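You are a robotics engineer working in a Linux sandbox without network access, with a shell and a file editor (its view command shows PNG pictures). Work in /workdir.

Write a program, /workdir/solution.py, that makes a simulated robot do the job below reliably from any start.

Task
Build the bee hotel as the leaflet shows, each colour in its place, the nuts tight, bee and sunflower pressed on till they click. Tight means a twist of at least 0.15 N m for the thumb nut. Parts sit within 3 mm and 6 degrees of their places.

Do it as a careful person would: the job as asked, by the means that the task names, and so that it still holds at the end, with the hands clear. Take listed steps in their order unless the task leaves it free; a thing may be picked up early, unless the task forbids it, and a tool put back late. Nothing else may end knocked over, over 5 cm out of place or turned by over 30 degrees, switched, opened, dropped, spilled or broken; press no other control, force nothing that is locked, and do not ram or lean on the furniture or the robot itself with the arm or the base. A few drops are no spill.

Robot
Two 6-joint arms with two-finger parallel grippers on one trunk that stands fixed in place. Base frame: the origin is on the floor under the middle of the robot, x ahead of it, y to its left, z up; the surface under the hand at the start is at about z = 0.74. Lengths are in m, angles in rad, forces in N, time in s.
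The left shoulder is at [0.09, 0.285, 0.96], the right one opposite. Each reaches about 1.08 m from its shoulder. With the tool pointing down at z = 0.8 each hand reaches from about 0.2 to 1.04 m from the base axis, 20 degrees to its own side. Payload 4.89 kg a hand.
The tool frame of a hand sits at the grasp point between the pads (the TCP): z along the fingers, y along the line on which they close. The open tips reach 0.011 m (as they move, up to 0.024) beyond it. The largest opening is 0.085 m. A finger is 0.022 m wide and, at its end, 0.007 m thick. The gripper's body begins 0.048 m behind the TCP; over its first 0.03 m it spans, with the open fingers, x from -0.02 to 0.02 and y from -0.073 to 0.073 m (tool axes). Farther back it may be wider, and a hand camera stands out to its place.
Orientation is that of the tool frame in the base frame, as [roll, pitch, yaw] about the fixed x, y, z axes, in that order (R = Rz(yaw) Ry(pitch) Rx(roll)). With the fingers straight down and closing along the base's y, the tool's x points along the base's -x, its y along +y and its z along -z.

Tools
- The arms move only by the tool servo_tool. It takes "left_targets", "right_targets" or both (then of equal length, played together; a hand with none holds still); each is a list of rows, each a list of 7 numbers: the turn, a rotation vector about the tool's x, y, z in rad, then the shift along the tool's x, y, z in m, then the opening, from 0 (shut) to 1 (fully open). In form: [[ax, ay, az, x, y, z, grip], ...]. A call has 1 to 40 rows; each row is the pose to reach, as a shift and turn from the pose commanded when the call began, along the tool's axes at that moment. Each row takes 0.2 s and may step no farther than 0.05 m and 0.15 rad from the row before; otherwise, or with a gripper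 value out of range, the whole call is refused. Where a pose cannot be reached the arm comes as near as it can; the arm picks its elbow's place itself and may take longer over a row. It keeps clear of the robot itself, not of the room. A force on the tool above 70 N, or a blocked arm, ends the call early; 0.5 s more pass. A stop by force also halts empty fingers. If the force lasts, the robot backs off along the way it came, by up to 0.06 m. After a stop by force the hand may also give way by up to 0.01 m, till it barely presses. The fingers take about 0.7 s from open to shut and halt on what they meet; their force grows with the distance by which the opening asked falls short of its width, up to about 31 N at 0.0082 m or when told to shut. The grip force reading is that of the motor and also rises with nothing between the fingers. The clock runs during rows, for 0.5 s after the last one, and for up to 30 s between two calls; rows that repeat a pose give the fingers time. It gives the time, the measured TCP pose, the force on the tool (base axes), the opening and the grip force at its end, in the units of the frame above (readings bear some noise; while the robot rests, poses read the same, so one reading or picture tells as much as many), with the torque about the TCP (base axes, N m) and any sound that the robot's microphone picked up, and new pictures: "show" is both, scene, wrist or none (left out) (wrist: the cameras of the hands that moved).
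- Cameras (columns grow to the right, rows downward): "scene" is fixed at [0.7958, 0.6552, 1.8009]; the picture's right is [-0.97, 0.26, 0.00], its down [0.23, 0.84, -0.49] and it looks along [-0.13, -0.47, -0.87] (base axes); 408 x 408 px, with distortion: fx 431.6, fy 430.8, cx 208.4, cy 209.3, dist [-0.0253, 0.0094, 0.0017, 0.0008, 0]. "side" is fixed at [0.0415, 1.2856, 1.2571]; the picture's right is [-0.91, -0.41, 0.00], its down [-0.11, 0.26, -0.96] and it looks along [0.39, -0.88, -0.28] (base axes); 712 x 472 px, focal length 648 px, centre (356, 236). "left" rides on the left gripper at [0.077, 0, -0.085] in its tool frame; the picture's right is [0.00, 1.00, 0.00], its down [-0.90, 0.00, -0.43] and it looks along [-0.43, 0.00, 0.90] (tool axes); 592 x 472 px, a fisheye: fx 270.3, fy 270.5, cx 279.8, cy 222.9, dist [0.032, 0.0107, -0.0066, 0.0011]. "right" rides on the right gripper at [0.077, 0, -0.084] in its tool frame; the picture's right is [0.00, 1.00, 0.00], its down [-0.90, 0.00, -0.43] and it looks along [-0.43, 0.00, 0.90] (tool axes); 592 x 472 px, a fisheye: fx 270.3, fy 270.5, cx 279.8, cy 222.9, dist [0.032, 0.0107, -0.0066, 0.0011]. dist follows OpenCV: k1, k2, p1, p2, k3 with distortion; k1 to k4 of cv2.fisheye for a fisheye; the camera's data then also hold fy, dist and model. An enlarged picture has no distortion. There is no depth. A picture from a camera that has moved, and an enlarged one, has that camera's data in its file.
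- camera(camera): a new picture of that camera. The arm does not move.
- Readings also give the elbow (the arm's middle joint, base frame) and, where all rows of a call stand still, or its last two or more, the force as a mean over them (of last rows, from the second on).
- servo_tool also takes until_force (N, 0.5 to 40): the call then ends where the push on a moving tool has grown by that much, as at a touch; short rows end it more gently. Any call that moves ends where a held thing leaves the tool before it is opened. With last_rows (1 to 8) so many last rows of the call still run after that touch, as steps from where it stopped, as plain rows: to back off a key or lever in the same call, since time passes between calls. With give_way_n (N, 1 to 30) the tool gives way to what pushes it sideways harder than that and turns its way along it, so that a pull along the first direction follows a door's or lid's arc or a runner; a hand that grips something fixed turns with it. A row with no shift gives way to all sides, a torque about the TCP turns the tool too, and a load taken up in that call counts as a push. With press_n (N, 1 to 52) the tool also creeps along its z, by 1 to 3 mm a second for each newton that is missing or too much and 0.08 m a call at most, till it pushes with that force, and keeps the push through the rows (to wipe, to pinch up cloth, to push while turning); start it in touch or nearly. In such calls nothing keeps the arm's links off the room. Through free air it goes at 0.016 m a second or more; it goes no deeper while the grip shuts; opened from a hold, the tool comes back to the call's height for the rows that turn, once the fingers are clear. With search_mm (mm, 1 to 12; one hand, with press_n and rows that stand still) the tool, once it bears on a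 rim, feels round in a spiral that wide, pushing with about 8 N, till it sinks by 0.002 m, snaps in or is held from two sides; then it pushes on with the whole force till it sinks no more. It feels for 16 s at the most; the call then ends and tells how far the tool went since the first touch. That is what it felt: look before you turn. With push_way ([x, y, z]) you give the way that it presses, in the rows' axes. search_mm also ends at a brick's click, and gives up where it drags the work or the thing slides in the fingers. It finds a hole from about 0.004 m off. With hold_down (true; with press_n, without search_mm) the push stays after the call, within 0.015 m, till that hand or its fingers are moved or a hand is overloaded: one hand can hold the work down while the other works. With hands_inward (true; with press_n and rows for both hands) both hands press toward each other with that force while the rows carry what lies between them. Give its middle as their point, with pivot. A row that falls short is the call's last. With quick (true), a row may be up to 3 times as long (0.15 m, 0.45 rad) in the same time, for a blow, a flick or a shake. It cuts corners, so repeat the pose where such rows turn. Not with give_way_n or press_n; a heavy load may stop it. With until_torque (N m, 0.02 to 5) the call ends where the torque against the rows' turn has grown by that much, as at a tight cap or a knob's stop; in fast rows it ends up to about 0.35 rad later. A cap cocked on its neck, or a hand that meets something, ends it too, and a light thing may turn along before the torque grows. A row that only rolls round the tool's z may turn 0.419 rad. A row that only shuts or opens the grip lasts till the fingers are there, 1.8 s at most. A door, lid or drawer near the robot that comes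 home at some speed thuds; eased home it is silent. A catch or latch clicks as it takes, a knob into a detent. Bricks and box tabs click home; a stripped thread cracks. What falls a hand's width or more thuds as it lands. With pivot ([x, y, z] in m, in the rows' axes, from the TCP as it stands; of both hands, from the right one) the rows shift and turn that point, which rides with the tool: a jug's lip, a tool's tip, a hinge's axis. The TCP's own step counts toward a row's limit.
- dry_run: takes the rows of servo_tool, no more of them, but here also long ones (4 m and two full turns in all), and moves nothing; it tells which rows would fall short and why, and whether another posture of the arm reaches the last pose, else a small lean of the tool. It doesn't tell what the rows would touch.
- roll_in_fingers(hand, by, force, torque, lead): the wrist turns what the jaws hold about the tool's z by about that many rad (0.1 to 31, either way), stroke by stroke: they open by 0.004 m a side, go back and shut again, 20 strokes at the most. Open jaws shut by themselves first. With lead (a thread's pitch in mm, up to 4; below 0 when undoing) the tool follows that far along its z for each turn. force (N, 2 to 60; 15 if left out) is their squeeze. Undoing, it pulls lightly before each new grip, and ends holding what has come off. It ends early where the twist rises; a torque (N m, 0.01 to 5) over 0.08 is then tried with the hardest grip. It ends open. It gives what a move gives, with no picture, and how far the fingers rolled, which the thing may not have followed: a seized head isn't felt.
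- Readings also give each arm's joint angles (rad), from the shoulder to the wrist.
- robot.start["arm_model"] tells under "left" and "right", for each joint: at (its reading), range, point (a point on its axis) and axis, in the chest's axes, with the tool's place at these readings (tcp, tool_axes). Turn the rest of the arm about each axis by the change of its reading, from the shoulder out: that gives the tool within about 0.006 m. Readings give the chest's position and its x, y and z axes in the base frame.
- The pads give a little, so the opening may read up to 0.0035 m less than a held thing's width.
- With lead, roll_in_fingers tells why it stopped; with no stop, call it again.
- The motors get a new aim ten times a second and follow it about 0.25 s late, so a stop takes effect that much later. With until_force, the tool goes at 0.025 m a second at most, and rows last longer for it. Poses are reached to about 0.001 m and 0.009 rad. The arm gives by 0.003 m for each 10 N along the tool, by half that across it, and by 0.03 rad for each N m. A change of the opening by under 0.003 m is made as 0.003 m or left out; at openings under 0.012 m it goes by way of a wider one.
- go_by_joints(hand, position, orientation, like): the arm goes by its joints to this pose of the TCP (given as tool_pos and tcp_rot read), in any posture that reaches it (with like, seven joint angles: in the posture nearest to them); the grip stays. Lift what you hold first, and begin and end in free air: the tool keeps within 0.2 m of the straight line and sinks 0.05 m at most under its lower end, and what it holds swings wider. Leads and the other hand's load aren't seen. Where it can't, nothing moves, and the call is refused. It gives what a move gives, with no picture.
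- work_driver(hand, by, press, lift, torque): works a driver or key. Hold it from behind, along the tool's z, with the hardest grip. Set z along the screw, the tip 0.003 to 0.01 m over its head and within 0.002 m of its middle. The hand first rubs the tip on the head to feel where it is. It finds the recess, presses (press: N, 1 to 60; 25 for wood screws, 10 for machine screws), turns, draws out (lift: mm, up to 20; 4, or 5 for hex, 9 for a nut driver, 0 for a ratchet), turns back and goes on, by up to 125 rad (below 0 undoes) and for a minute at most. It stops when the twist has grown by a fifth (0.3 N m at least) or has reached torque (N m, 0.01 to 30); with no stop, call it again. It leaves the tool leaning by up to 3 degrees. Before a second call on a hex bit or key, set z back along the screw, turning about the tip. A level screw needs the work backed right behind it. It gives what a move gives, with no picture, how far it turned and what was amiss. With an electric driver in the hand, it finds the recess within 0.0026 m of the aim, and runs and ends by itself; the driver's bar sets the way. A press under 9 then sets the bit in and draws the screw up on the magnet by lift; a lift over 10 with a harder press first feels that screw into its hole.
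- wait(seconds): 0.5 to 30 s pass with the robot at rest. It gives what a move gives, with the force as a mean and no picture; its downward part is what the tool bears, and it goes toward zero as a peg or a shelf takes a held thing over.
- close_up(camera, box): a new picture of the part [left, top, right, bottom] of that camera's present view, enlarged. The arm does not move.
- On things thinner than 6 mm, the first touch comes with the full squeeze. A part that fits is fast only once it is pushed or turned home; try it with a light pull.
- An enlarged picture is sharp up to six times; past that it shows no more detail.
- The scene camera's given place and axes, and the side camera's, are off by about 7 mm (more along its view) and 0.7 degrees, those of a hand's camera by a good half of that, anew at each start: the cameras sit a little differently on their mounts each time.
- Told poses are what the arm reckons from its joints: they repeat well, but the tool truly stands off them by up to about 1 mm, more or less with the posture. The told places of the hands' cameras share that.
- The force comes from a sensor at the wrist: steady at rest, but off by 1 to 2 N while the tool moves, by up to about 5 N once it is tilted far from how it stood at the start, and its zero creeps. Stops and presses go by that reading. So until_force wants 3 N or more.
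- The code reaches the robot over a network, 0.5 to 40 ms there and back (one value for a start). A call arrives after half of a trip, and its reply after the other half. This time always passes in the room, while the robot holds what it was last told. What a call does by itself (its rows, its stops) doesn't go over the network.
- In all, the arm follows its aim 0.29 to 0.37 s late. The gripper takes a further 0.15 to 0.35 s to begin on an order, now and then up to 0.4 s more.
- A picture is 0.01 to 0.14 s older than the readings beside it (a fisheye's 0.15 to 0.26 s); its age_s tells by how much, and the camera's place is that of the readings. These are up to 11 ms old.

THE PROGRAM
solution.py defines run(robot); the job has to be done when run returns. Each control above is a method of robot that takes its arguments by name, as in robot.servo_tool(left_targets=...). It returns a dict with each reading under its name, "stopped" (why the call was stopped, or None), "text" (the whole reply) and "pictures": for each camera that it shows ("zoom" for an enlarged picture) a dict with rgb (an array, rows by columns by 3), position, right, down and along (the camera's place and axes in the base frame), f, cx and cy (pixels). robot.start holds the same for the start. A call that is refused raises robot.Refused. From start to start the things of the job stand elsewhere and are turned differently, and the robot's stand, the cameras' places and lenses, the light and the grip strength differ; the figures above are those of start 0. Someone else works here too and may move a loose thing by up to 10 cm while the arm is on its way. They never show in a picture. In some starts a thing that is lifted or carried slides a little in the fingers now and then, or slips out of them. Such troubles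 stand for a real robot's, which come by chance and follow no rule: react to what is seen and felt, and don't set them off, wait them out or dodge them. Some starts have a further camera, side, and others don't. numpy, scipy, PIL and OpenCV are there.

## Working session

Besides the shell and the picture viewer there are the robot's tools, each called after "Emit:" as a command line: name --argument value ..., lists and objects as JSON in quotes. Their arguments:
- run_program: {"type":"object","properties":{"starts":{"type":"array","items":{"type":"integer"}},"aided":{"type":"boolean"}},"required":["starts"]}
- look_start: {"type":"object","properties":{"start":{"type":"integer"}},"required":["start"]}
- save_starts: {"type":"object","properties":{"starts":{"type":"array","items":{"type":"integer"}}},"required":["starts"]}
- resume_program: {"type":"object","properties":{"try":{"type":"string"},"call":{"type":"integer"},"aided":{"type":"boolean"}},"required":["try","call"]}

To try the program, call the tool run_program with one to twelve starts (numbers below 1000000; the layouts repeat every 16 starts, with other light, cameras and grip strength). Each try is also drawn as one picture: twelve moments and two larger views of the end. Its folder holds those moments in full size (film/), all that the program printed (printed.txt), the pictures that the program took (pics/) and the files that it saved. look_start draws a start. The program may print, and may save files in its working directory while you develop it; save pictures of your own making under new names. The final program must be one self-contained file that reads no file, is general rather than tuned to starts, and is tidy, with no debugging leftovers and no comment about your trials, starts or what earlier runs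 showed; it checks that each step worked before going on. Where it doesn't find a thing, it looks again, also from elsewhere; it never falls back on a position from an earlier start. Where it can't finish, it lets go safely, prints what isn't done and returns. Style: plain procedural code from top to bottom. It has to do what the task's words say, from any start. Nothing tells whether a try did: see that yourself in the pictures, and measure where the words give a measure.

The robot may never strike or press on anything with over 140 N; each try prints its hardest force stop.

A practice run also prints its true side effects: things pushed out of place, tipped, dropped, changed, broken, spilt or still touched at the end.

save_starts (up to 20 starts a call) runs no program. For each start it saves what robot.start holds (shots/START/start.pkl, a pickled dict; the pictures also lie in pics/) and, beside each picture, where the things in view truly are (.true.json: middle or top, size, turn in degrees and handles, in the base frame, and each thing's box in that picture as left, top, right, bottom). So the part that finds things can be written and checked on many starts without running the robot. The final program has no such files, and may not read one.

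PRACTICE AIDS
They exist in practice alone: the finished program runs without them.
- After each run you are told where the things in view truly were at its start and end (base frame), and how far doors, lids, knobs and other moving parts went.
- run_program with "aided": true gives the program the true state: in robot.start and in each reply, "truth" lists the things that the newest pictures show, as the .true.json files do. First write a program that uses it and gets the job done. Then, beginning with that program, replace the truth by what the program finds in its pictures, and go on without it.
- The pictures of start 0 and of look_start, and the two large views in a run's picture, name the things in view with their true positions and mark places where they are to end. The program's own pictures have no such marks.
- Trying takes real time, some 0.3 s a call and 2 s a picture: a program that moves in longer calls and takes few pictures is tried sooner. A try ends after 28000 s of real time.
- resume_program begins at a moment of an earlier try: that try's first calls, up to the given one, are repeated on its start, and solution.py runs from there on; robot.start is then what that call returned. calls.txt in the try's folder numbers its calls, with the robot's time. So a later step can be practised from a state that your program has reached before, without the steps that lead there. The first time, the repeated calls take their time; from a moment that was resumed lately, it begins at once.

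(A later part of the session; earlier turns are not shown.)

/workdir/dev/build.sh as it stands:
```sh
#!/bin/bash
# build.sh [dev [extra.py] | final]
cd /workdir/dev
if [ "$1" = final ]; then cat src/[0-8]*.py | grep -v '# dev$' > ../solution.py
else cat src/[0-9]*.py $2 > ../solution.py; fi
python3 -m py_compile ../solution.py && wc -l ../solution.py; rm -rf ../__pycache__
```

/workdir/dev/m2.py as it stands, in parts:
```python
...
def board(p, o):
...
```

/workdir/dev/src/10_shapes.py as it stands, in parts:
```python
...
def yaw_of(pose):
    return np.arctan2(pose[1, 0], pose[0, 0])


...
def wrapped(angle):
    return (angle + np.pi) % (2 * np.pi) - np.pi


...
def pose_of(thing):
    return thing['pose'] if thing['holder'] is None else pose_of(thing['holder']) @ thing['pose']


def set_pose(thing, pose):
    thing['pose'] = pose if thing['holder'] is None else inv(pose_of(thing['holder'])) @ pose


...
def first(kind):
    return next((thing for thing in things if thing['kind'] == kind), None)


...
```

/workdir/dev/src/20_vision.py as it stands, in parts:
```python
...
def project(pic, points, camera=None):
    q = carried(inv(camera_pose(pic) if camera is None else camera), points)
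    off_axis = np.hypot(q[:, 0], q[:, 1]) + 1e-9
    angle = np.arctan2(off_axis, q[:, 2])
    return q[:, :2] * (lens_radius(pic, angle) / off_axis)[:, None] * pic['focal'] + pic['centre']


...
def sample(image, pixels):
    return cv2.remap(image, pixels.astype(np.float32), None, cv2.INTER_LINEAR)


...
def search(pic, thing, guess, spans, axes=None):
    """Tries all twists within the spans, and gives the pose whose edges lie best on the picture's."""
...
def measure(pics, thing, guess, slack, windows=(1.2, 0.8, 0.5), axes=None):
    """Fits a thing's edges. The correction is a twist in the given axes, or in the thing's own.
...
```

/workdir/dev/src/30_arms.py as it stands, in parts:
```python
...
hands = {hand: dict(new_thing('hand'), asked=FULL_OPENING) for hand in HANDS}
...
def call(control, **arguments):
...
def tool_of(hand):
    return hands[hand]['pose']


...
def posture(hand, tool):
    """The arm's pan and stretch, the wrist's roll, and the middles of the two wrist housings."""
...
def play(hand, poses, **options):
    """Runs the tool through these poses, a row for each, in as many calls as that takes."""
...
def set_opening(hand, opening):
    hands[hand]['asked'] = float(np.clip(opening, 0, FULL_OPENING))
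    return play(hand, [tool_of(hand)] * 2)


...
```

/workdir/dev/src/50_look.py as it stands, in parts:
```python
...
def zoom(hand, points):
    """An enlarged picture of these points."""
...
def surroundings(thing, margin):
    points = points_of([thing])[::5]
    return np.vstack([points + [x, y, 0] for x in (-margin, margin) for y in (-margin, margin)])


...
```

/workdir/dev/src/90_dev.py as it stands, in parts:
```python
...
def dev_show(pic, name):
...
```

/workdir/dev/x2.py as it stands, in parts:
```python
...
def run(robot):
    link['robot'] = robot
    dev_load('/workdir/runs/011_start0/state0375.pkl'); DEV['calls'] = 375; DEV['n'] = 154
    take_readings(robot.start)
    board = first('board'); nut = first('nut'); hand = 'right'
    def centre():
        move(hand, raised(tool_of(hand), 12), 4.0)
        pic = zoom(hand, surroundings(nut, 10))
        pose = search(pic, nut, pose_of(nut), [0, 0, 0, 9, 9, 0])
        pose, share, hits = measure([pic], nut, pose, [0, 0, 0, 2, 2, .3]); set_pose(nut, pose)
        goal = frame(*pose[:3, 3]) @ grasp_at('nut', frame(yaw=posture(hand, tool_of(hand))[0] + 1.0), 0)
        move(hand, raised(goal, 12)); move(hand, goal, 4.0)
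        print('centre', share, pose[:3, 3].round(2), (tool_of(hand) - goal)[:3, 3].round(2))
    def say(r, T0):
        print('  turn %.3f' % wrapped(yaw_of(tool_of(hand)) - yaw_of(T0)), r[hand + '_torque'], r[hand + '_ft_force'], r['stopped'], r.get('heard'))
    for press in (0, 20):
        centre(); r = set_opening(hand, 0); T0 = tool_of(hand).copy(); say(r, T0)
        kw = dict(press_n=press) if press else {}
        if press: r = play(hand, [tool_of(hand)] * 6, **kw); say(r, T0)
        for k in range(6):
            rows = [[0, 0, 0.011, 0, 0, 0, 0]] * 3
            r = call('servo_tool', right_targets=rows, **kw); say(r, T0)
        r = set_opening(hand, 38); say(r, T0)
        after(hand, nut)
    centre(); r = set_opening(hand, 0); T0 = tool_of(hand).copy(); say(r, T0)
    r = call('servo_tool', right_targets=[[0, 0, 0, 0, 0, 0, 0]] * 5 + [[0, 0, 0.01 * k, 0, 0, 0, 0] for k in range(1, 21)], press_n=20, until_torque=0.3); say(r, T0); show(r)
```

```bash
cd /workdir/dev; python3 - <<'E'
s=open('x2.py').read()
i=s.index('    for press in (0, 20):')
s=s[:i]+'''    centre(); r = set_opening(hand, 0); T0 = tool_of(hand).copy(); say(r, T0)
    rim = first('rim')
    def yaw():
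        pic = zoom(hand, surroundings(rim, 5))
        pose, share, hits = measure([pic], rim, search(pic, rim, pose_of(rim), [0, 0, 0.15, 9, 9, 0]), [0, 0, .02, 1, 1, 0.5])
        board['pose'] = pose @ inv(rim['pose'])
        print('    rim yaw %.2f share %.2f' % (np.degrees(yaw_of(pose)), share), hands[hand]['opening'])
        dev_show(zoom(hand, surroundings(nut, 3)), 'nut')
    yaw()
    for n in (10, 10, 10, 10, 10, 10, 10, 10, 3, 3, 1, 1):
        rows = [[0, 0, 0.15 * k / n, 0, 0, 0, 0] for k in range(1, n + 1)] + [[0, 0, 0.15, 0, 0, 0, 0]] * 3
        r = call('servo_tool', right_targets=rows); say(r, T0); yaw()
'''
open('x2.py','w').write(s)
E
./build.sh dev x2.py
```

```text
1181 ../solution.py
```

Emit:
resume_program --try "011_start0" --call 375

```text
start 0: the program ran to its end; ended at 883 s after 43 calls; force stops 0; side effects: inn nut is still touched; picture: runs/013_start0/film.png
truly, at the start (base frame, m): hexagon back board middle [0.478, -0.015, 0.785], turned 99.0 degrees; brown bamboo cane middle [0.801, 0.171, 0.767], turned 94.0 degrees; beige bamboo cane middle [0.724, 0.496, 0.767], turned 24.0 degrees; green bamboo cane middle [0.839, 0.285, 0.767], turned -66.0 degrees; beige bamboo cane middle [0.705, 0.413, 0.767], turned 133.0 degrees; green bamboo cane middle [0.452, 0.12, 0.767], turned -70.0 degrees; beige bamboo cane middle [0.739, -0.07, 0.767], turned -67.0 degrees; green bamboo cane middle [0.647, 0.432, 0.767], turned 101.0 degrees; yellow wall slat middle [0.616, 0.15, 0.781], turned -90.0 degrees; yellow wall slat middle [0.658, 0.15, 0.781], turned -90.0 degrees; yellow wall slat middle [0.7, 0.15, 0.781], turned -90.0 degrees; white wall slat middle [0.598, -0.182, 0.781], turned -95.0 degrees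; white wall slat middle [0.639, -0.185, 0.781], turned -95.0 degrees; white wall slat middle [0.681, -0.188, 0.781], turned -95.0 degrees; hexagon rim middle [0.889, -0.457, 0.747], turned -28.0 degrees; thumb nut middle [0.806, 0.11, 0.747], turned -76.0 degrees
truly, at the end (base frame, m): hexagon back board middle [0.446, -0.068, 0.785], turned 19.0 degrees; brown bamboo cane middle [0.45, -0.08, 0.783], turned 14.0 degrees; beige bamboo cane middle [0.427, -0.061, 0.783], turned -32.0 degrees; green bamboo cane middle [0.472, -0.098, 0.783], turned 104.0 degrees; beige bamboo cane middle [0.477, -0.07, 0.783], turned -18.0 degrees; green bamboo cane middle [0.455, -0.052, 0.783], turned -141.0 degrees; beige bamboo cane middle [0.445, -0.108, 0.783], turned -1.0 degrees; green bamboo cane middle [0.422, -0.09, 0.783], turned 56.0 degrees; yellow wall slat middle [0.511, -0.058, 0.779], turned 110.0 degrees; yellow wall slat middle [0.4, -0.037, 0.779], turned -131.0 degrees; yellow wall slat middle [0.437, -0.144, 0.779], turned -11.0 degrees; white wall slat middle [0.462, -0.015, 0.779], turned 170.0 degrees; white wall slat middle [0.388, -0.101, 0.779], turned -71.0 degrees; white wall slat middle [0.499, -0.123, 0.779], turned 49.0 degrees; hexagon rim middle [0.45, -0.08, 0.819], turned 20.0 degrees; thumb nut middle [0.806, 0.11, 0.747], turned -76.0 degrees
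centre 0.9285714285714286 [429.4  -21.29 819.76] [ 0.2   0.09 -0.4 ]
  turn 0.000 [0.09, 0.09, 0.0] [-0.3, -0.5, 1.1] None None
    rim yaw 89.79 share 0.96 25.9
      (v157 call 382)
  turn -0.150 [0.03, 0.15, 0.01] [1.4, 0.7, 0.1] None None
    rim yaw 89.79 share 0.95 25.6
      (v159 call 385)
  turn -0.295 [0.11, 0.26, 0.06] [0.8, -0.1, 0.8] None None
    rim yaw 89.76 share 0.93 25.2
      (v161 call 388)
  turn -0.446 [0.19, 0.02, 0.18] [0.1, 0.6, 0.7] None None
    rim yaw 86.20 share 0.92 25.2
      (v163 call 391)
  turn -0.599 [0.22, 0.25, 0.1] [1.5, 0.7, 0.4] None None
    rim yaw 79.94 share 0.91 25.6
      (v165 call 394)
  turn -0.747 [0.16, 0.15, 0.1] [0.2, -1.0, -0.1] None None
    rim yaw 73.17 share 0.88 25.6
      (v167 call 397)
  turn -0.899 [0.2, 0.07, 0.09] [1.2, 1.4, -0.4] None None
    rim yaw 65.70 share 0.87 25.6
      (v169 call 400)
  turn -1.044 [0.09, 0.05, 0.08] [0.6, 0.0, 0.1] None None
    rim yaw 60.28 share 0.88 25.6
      (v171 call 403)
  turn -1.198 [0.12, 0.1, 0.08] [1.2, 0.4, 0.0] None None
    rim yaw 52.40 share 0.91 25.6
      (v173 call 406)
  turn -1.351 [0.05, 0.07, 0.15] [1.2, 0.5, -0.1] None None
    rim yaw 44.02 share 0.93 25.6
      (v175 call 409)
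  turn -1.499 [0.07, -0.06, 0.15] [0.8, 0.7, -0.2] None None
    rim yaw 36.01 share 0.91 25.6
      (v177 call 412)
  turn -1.646 [0.3, 0.04, 0.1] [1.4, -0.5, -0.1] None None
    rim yaw 27.84 share 0.92 25.6
      (v179 call 415)
  turn -1.798 [-0.05, 0.1, 0.07] [0.0, -0.4, -0.2] None None
    rim yaw 19.49 share 0.89 25.6
      (v181 call 418)
```

```bash
cd /workdir/runs/013_start0; python3 - <<'E'
import cv2, numpy as np
ims=[cv2.imread('v%03d.jpg'%n)[60:400,130:470] for n in (157,159,161,163,165,167,179,181)]
cv2.imwrite('../../pics/s.png',np.vstack([np.hstack(ims[:4]),np.hstack(ims[4:])]))
E
```

```text
(no output)
```

View /workdir/pics/s.png

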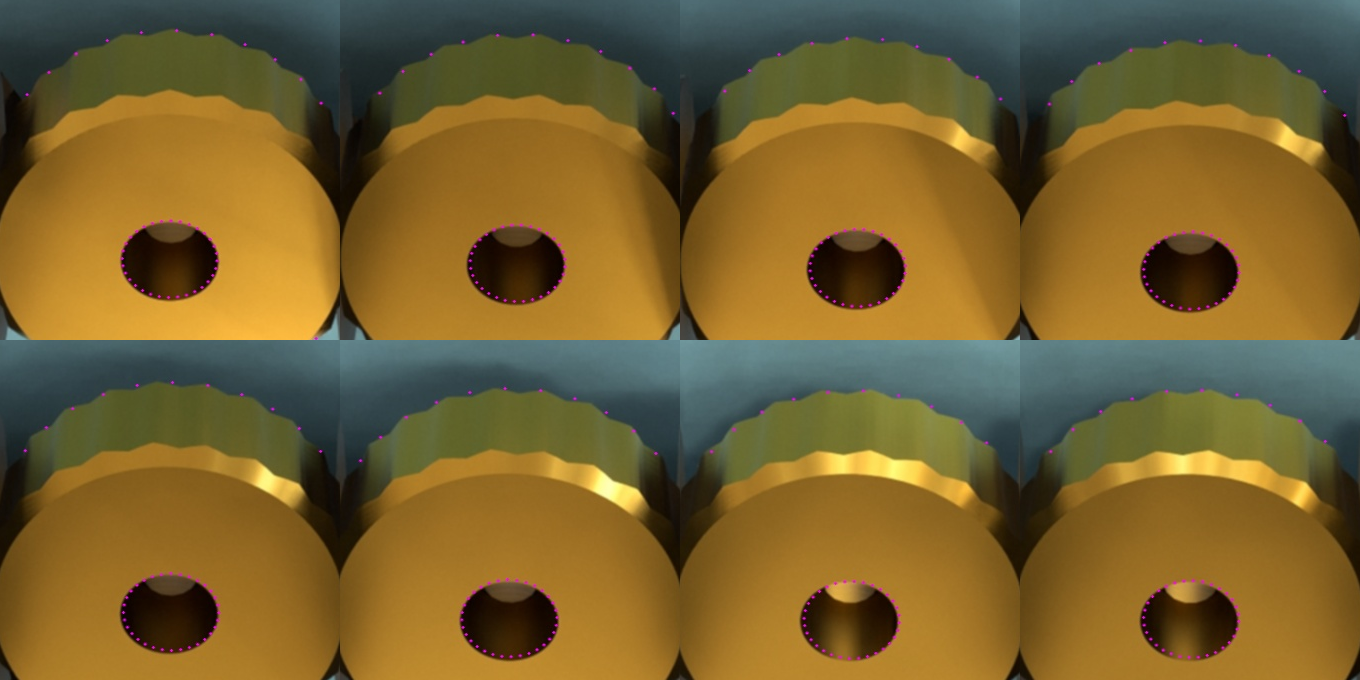

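```bash
cd /workdir/dev
python3 - <<'E'
s=open('x2.py').read()
i=s.index('    yaw()\n    for n in')
s=s[:i]+'''    yaw()
    for press in (4, 7, 10, 13, 16):
        r = play(hand, [tool_of(hand)] * 10, press_n=press); print('press', press, 'dz', (tool_of(hand) - T0)[2, 3].round(2)); say(r, T0)
    set_opening(hand, 38); centre(); r = set_opening(hand, 0); T0 = tool_of(hand).copy()
    for k in range(8):
        rows = [[0] * 7] * 5 + [[0, 0, 0.03 * k, 0, 0, 0, 0] for k in range(1, 9)]
        r = call('servo_tool', right_targets=rows, press_n=8, until_torque=0.25); print('dz', (tool_of(hand) - T0)[2, 3].round(2)); say(r, T0); yaw()
'''
open('x2.py','w').write(s)
E
./build.sh dev x2.py
```

```text
1184 ../solution.py
```

Emit:
resume_program --try "011_start0" --call 375

```text
start 0: the program ran to its end; ended at 893 s after 42 calls; force stops 0; side effects: inn rim is still touched; inn nut is still touched; picture: runs/014_start0/film.png
truly, at the start (base frame, m): hexagon back board middle [0.478, -0.015, 0.785], turned 99.0 degrees; brown bamboo cane middle [0.801, 0.171, 0.767], turned 94.0 degrees; beige bamboo cane middle [0.724, 0.496, 0.767], turned 24.0 degrees; green bamboo cane middle [0.839, 0.285, 0.767], turned -66.0 degrees; beige bamboo cane middle [0.705, 0.413, 0.767], turned 133.0 degrees; green bamboo cane middle [0.452, 0.12, 0.767], turned -70.0 degrees; beige bamboo cane middle [0.739, -0.07, 0.767], turned -67.0 degrees; green bamboo cane middle [0.647, 0.432, 0.767], turned 101.0 degrees; yellow wall slat middle [0.616, 0.15, 0.781], turned -90.0 degrees; yellow wall slat middle [0.658, 0.15, 0.781], turned -90.0 degrees; yellow wall slat middle [0.7, 0.15, 0.781], turned -90.0 degrees; white wall slat middle [0.598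, -0.182, 0.781], turned -95.0 degrees; white wall slat middle [0.639, -0.185, 0.781], turned -95.0 degrees; white wall slat middle [0.681, -0.188, 0.781], turned -95.0 degrees; hexagon rim middle [0.889, -0.457, 0.747], turned -28.0 degrees; thumb nut middle [0.806, 0.11, 0.747], turned -76.0 degrees
truly, at the end (base frame, m): hexagon back board middle [0.478, -0.022, 0.785], turned 90.0 degrees; brown bamboo cane middle [0.491, -0.022, 0.783], turned 84.0 degrees; beige bamboo cane middle [0.465, -0.036, 0.783], turned 38.0 degrees; green bamboo cane middle [0.516, -0.007, 0.783], turned 174.0 degrees; beige bamboo cane middle [0.491, 0.007, 0.783], turned 52.0 degrees; green bamboo cane middle [0.466, -0.007, 0.783], turned -70.0 degrees; beige bamboo cane middle [0.516, -0.036, 0.783], turned 69.0 degrees; green bamboo cane middle [0.491, -0.051, 0.783], turned 127.0 degrees; yellow wall slat middle [0.491, 0.044, 0.779], turned 180.0 degrees; yellow wall slat middle [0.434, -0.054, 0.779], turned -60.0 degrees; yellow wall slat middle [0.547, -0.055, 0.779], turned 60.0 degrees; white wall slat middle [0.434, 0.011, 0.779], turned -120.0 degrees; white wall slat middle [0.49, -0.087, 0.779], turned 0.0 degrees; white wall slat middle [0.548, 0.01, 0.779], turned 119.0 degrees; hexagon rim middle [0.491, -0.022, 0.819], turned 90.0 degrees; thumb nut middle [0.806, 0.11, 0.747], turned -76.0 degrees
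centre 0.9428571428571428 [429.47 -21.23 819.76] [-0.07  0.13 -0.1 ]
  turn 0.000 [0.14, 0.13, 0.0] [-0.9, -0.8, 1.9] None None
    rim yaw 89.84 share 0.96 25.9
      (v157 call 382)
press 4 dz 0.0
  turn 0.000 [0.07, 0.12, -0.04] [1.1, -0.9, 2.6] None None
press 7 dz 0.0
  turn 0.000 [0.05, 0.08, -0.02] [-1.1, -1.8, 8.4] None None
press 10 dz 0.0
  turn 0.000 [0.04, 0.14, -0.01] [-1.6, -2.0, 10.8] None None
press 13 dz -0.1
  turn 0.000 [0.04, 0.16, -0.01] [-1.9, -2.4, 13.2] None None
press 16 dz -2.8
  turn 0.000 [0.02, 0.23, 0.0] [-2.1, -2.6, 15.3] None None
centre 0.9285714285714286 [429.74 -21.28 819.75] [-0.14  0.78 -0.19]
dz -1.4
  turn -0.238 [0.07, 0.15, 0.03] [-1.1, -1.7, 6.8] None None
    rim yaw 89.79 share 0.95 25.2
      (v160 call 396)
    [call 397] stopped: stopped in row 9 (right hand): the torque grew by the amount asked; the commanded pose is now the measured one
dz -2.1
  turn -0.332 [0.14, 0.11, -0.12] [0.2, -0.8, 0.8] stopped in row 9 (right hand): the torque grew by the amount asked; the commanded pose is now the measured one None
    rim yaw 90.24 share 0.92 25.2
      (v162 call 399)
    [call 400] stopped: stopped in row 8 (right hand): the torque grew by the amount asked; the commanded pose is now the measured one
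dz -2.3
  turn -0.344 [0.08, 0.07, -0.13] [0.4, -0.4, 1.0] stopped in row 8 (right hand): the torque grew by the amount asked; the commanded pose is now the measured one None
    rim yaw 90.33 share 0.93 25.2
      (v164 call 402)
    [call 403] stopped: stopped in row 8 (right hand): the torque grew by the amount asked; the commanded pose is now the measured one
dz -2.5
  turn -0.360 [0.11, 0.1, -0.11] [0.9, -0.5, 0.7] stopped in row 8 (right hand): the torque grew by the amount asked; the commanded pose is now the measured one None
    rim yaw 90.78 share 0.93 25.2
      (v166 call 405)
dz -2.6
  turn -0.588 [0.02, 0.16, 0.05] [-1.1, -1.9, 8.6] None None
    rim yaw 89.78 share 0.91 25.2
      (v168 call 408)
dz -2.6
  turn -0.829 [0.12, 0.16, 0.07] [-0.8, -2.1, 7.1] None None
    rim yaw 89.54 share 0.89 25.2
      (v170 call 411)
dz -2.7
  turn -1.068 [-0.02, 0.11, 0.08] [2.1, -1.5, 6.3] None None
    rim yaw 89.73 share 0.88 25.2
      (v172 call 414)
dz -2.7
  turn -1.304 [0.03, 0.12, 0.1] [1.9, -1.7, 6.7] None None
    rim yaw 89.81 share 0.96 25.2
      (v174 call 417)
```

```bash
cd /workdir/runs/014_start0; python3 - <<'E'
import cv2, numpy as np
ims=[cv2.imread('v%03d.jpg'%n)[60:400,100:500] for n in (160,162,164,166,168,170,172,174)]
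cv2.imwrite('../../pics/s.png',np.vstack([np.hstack(ims[:4]),np.hstack(ims[4:])]))
E
```

```text
(no output)
```

View /workdir/pics/s.png

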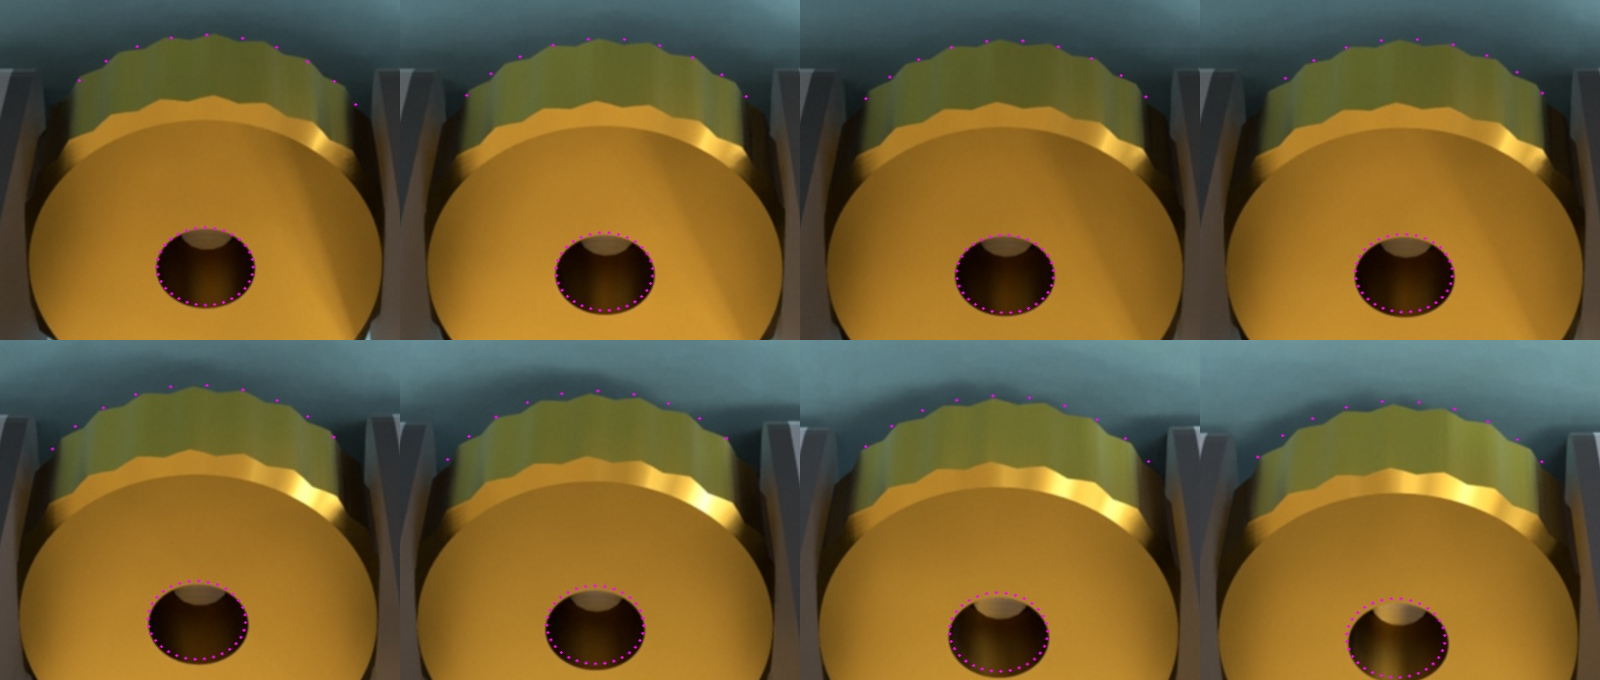

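```bash
cd /workdir/dev; python3 - <<'E'
s=open('x2.py').read()
i=s.index('    yaw()\n    for press')
s=s[:i]+'''    strips = []
    for k in range(34):
        rows = [[0] * 7] * 2 + [[0, 0, 0.025 * k, 0, 0, 0, 0] for k in range(1, 5)]
        r = call('servo_tool', right_targets=rows, press_n=7)
        pic = zoom(hand, surroundings(nut, 3))
        pose = search(pic, nut, pose_of(nut), [0, 0, 0, 2, 2, 0])
        pose, share, hits = measure([pic], nut, pose, [0, 0, 0, 2, 2, .3]); set_pose(nut, pose)
        a0 = np.arctan2(tool_of(hand)[1, 0], tool_of(hand)[0, 0])
        A, Rr = np.meshgrid(a0 + np.linspace(-.8, .8, 320), np.linspace(14, 11.5, 24))
        P = np.stack([pose[0, 3] + Rr * np.cos(A), pose[1, 3] + Rr * np.sin(A), 0 * A + pose[2, 3] + 12.9], -1)
        strips.append(sample(pic['rgb'], project(pic, P.reshape(-1, 3)).reshape(24, 320, 2)))
        print('turn %.2f' % wrapped(yaw_of(tool_of(hand)) - yaw_of(T0)), r[hand + '_torque'][2], r[hand + '_ft_force'][2], 'dz %.1f' % (tool_of(hand) - T0)[2, 3], '%.1f' % hands[hand]['opening'], 'nut z %.2f' % pose[2, 3])
    cv2.imwrite('strips.png', cv2.resize(np.vstack(strips)[..., ::-1], None, fx=2, fy=1))
    yaw()
'''
s=s.replace("posture(hand, tool_of(hand))[0] + 1.0","posture(hand, tool_of(hand))[0] + 1.5")
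open('x2.py','w').write(s)
E
./build.sh dev x2.py
```

```text
1191 ../solution.py
```

Emit:
resume_program --try "011_start0" --call 375

```text
start 0: the program ran to its end; ended at 913 s after 75 calls; force stops 0; side effects: inn rim is still touched; inn nut is still touched; picture: runs/015_start0/film.png
truly, at the start (base frame, m): hexagon back board middle [0.478, -0.015, 0.785], turned 99.0 degrees; brown bamboo cane middle [0.801, 0.171, 0.767], turned 94.0 degrees; beige bamboo cane middle [0.724, 0.496, 0.767], turned 24.0 degrees; green bamboo cane middle [0.839, 0.285, 0.767], turned -66.0 degrees; beige bamboo cane middle [0.705, 0.413, 0.767], turned 133.0 degrees; green bamboo cane middle [0.452, 0.12, 0.767], turned -70.0 degrees; beige bamboo cane middle [0.739, -0.07, 0.767], turned -67.0 degrees; green bamboo cane middle [0.647, 0.432, 0.767], turned 101.0 degrees; yellow wall slat middle [0.616, 0.15, 0.781], turned -90.0 degrees; yellow wall slat middle [0.658, 0.15, 0.781], turned -90.0 degrees; yellow wall slat middle [0.7, 0.15, 0.781], turned -90.0 degrees; white wall slat middle [0.598, -0.182, 0.781], turned -95.0 degrees; white wall slat middle [0.639, -0.185, 0.781], turned -95.0 degrees; white wall slat middle [0.681, -0.188, 0.781], turned -95.0 degrees; hexagon rim middle [0.889, -0.457, 0.747], turned -28.0 degrees; thumb nut middle [0.806, 0.11, 0.747], turned -76.0 degrees
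truly, at the end (base frame, m): hexagon back board middle [0.478, -0.022, 0.785], turned 89.0 degrees; brown bamboo cane middle [0.491, -0.022, 0.783], turned 84.0 degrees; beige bamboo cane middle [0.465, -0.036, 0.783], turned 38.0 degrees; green bamboo cane middle [0.516, -0.007, 0.783], turned 174.0 degrees; beige bamboo cane middle [0.491, 0.007, 0.783], turned 52.0 degrees; green bamboo cane middle [0.466, -0.007, 0.783], turned -71.0 degrees; beige bamboo cane middle [0.516, -0.036, 0.783], turned 69.0 degrees; green bamboo cane middle [0.491, -0.051, 0.783], turned 126.0 degrees; yellow wall slat middle [0.491, 0.043, 0.779], turned 180.0 degrees; yellow wall slat middle [0.434, -0.055, 0.778], turned -61.0 degrees; yellow wall slat middle [0.547, -0.056, 0.779], turned 60.0 degrees; white wall slat middle [0.434, 0.011, 0.779], turned -120.0 degrees; white wall slat middle [0.489, -0.088, 0.779], turned -1.0 degrees; white wall slat middle [0.548, 0.01, 0.779], turned 119.0 degrees; hexagon rim middle [0.491, -0.022, 0.819], turned 90.0 degrees; thumb nut middle [0.806, 0.11, 0.747], turned -76.0 degrees
centre 0.9428571428571428 [429.47 -21.23 819.76] [-0.47  0.13 -0.3 ]
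  turn 0.000 [0.07, 0.2, 0.01] [1.4, 0.2, 0.2] None None
turn -0.10 0.06 7.6 dz -0.6 25.6 nut z 819.76
turn -0.20 0.06 4.4 dz -1.4 25.2 nut z 819.74
turn -0.29 0.24 5.5 dz -1.9 25.2 nut z 819.73
turn -0.39 0.25 4.8 dz -2.2 25.2 nut z 819.77
turn -0.50 0.04 8.8 dz -2.4 25.6 nut z 819.73
turn -0.60 0.04 8.0 dz -2.4 25.6 nut z 819.75
turn -0.70 0.05 7.7 dz -2.7 25.6 nut z 819.69
turn -0.80 0.08 5.4 dz -2.7 25.6 nut z 819.74
turn -0.90 0.07 5.3 dz -2.7 25.6 nut z 819.71
turn -1.00 0.08 8.1 dz -2.7 25.6 nut z 819.76
turn -1.10 0.08 7.6 dz -2.8 25.6 nut z 819.70
turn -1.20 0.08 5.2 dz -2.8 25.6 nut z 819.72
turn -1.30 0.1 7.8 dz -2.8 25.6 nut z 819.67
turn -1.39 0.12 6.9 dz -2.8 25.6 nut z 819.69
turn -1.49 0.12 8.1 dz -2.8 25.6 nut z 819.61
turn -1.60 0.13 7.6 dz -2.8 25.6 nut z 819.64
turn -1.69 0.14 6.6 dz -2.8 25.6 nut z 819.63
turn -1.79 0.16 4.3 dz -2.9 25.6 nut z 819.65
turn -1.89 0.16 7.5 dz -2.9 25.6 nut z 819.67
turn -1.99 0.17 7.8 dz -2.9 25.6 nut z 819.69
turn -2.09 0.2 4.4 dz -2.9 25.6 nut z 819.60
turn -2.19 0.21 5.5 dz -2.9 25.6 nut z 819.63
turn -2.30 0.21 4.6 dz -2.9 25.6 nut z 819.65
turn -2.39 0.21 7.9 dz -3.0 25.6 nut z 819.66
turn -2.49 0.22 4.5 dz -3.0 25.6 nut z 819.66
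turn -2.59 0.24 7.4 dz -3.0 25.6 nut z 819.61
turn -2.69 0.27 7.5 dz -2.9 25.6 nut z 819.55
turn -2.79 0.27 7.1 dz -2.9 25.6 nut z 819.60
turn -2.89 0.27 5.5 dz -2.9 25.6 nut z 819.57
turn -2.99 0.23 7.4 dz -2.9 25.9 nut z 819.52
turn -3.10 0.13 8.2 dz -2.7 25.6 nut z 819.52
turn 3.09 0.05 7.3 dz -2.7 25.6 nut z 819.54
turn 2.99 0.18 7.3 dz -2.7 24.8 nut z 819.51
turn 2.89 0.28 6.9 dz -2.7 25.2 nut z 819.45
[ WARN:0@266.178] global loadsave.cpp:1063 imwrite_ Unsupported depth image for selected encoder is fallbacked to CV_8U.
    rim yaw 89.44 share 0.94 25.2
      (v191 call 450)
```

View /workdir/runs/015_start0/strips.png

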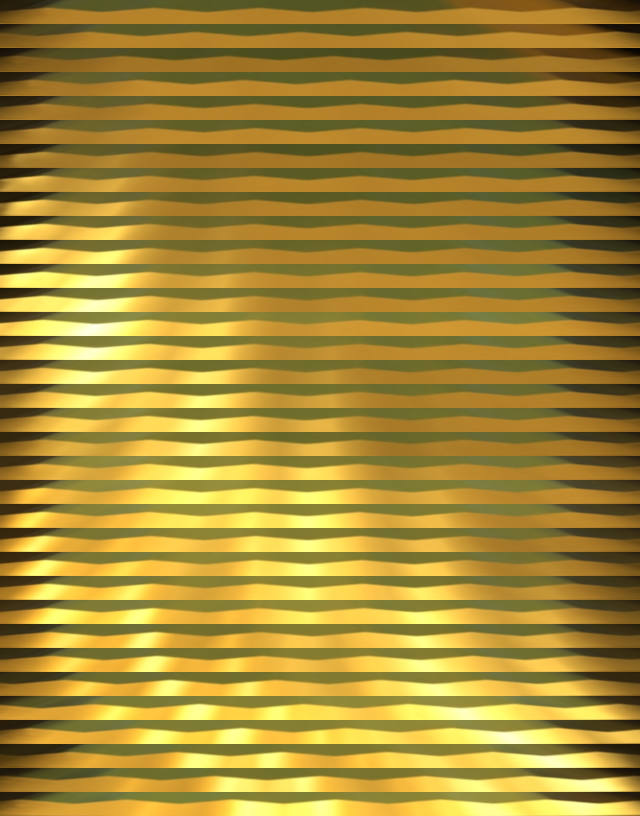

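```bash
cd /workdir; ls dev dev/src; wc -l dev/src/*; cat dev/build.sh
```

```text
dev:
base.py
build.sh
c1.py
data.py
layout0.pkl
layout1.pkl
layout10.pkl
layout11.pkl
layout12.pkl
layout13.pkl
layout14.pkl
layout15.pkl
layout2.pkl
layout3.pkl
layout4.pkl
layout5.pkl
layout6.pkl
layout7.pkl
layout8.pkl
layout9.pkl
lib.py
lib2.py
m1.py
m2.py
m3.py
m4.py
m5.py
m6.py
meas.py
par.pkl
par2.pkl
sheet.py
src
t1.py
t2.py
t3.py
t4.py
x1.py
x2.py

dev/src:
10_shapes.py
20_vision.py
30_arms.py
40_plan.py
45_leaflet.py
50_look.py
60_handle.py
80_run.py
90_dev.py
  220 dev/src/10_shapes.py
  329 dev/src/20_vision.py
  193 dev/src/30_arms.py
   99 dev/src/40_plan.py
   18 dev/src/45_leaflet.py
  165 dev/src/50_look.py
   56 dev/src/60_handle.py
   20 dev/src/80_run.py
   46 dev/src/90_dev.py
 1146 total
#!/bin/bash
# build.sh [dev [extra.py] | final]
cd /workdir/dev
if [ "$1" = final ]; then cat src/[0-8]*.py | grep -v '# dev$' > ../solution.py
else cat src/[0-9]*.py $2 > ../solution.py; fi
python3 -m py_compile ../solution.py && wc -l ../solution.py; rm -rf ../__pycache__
```

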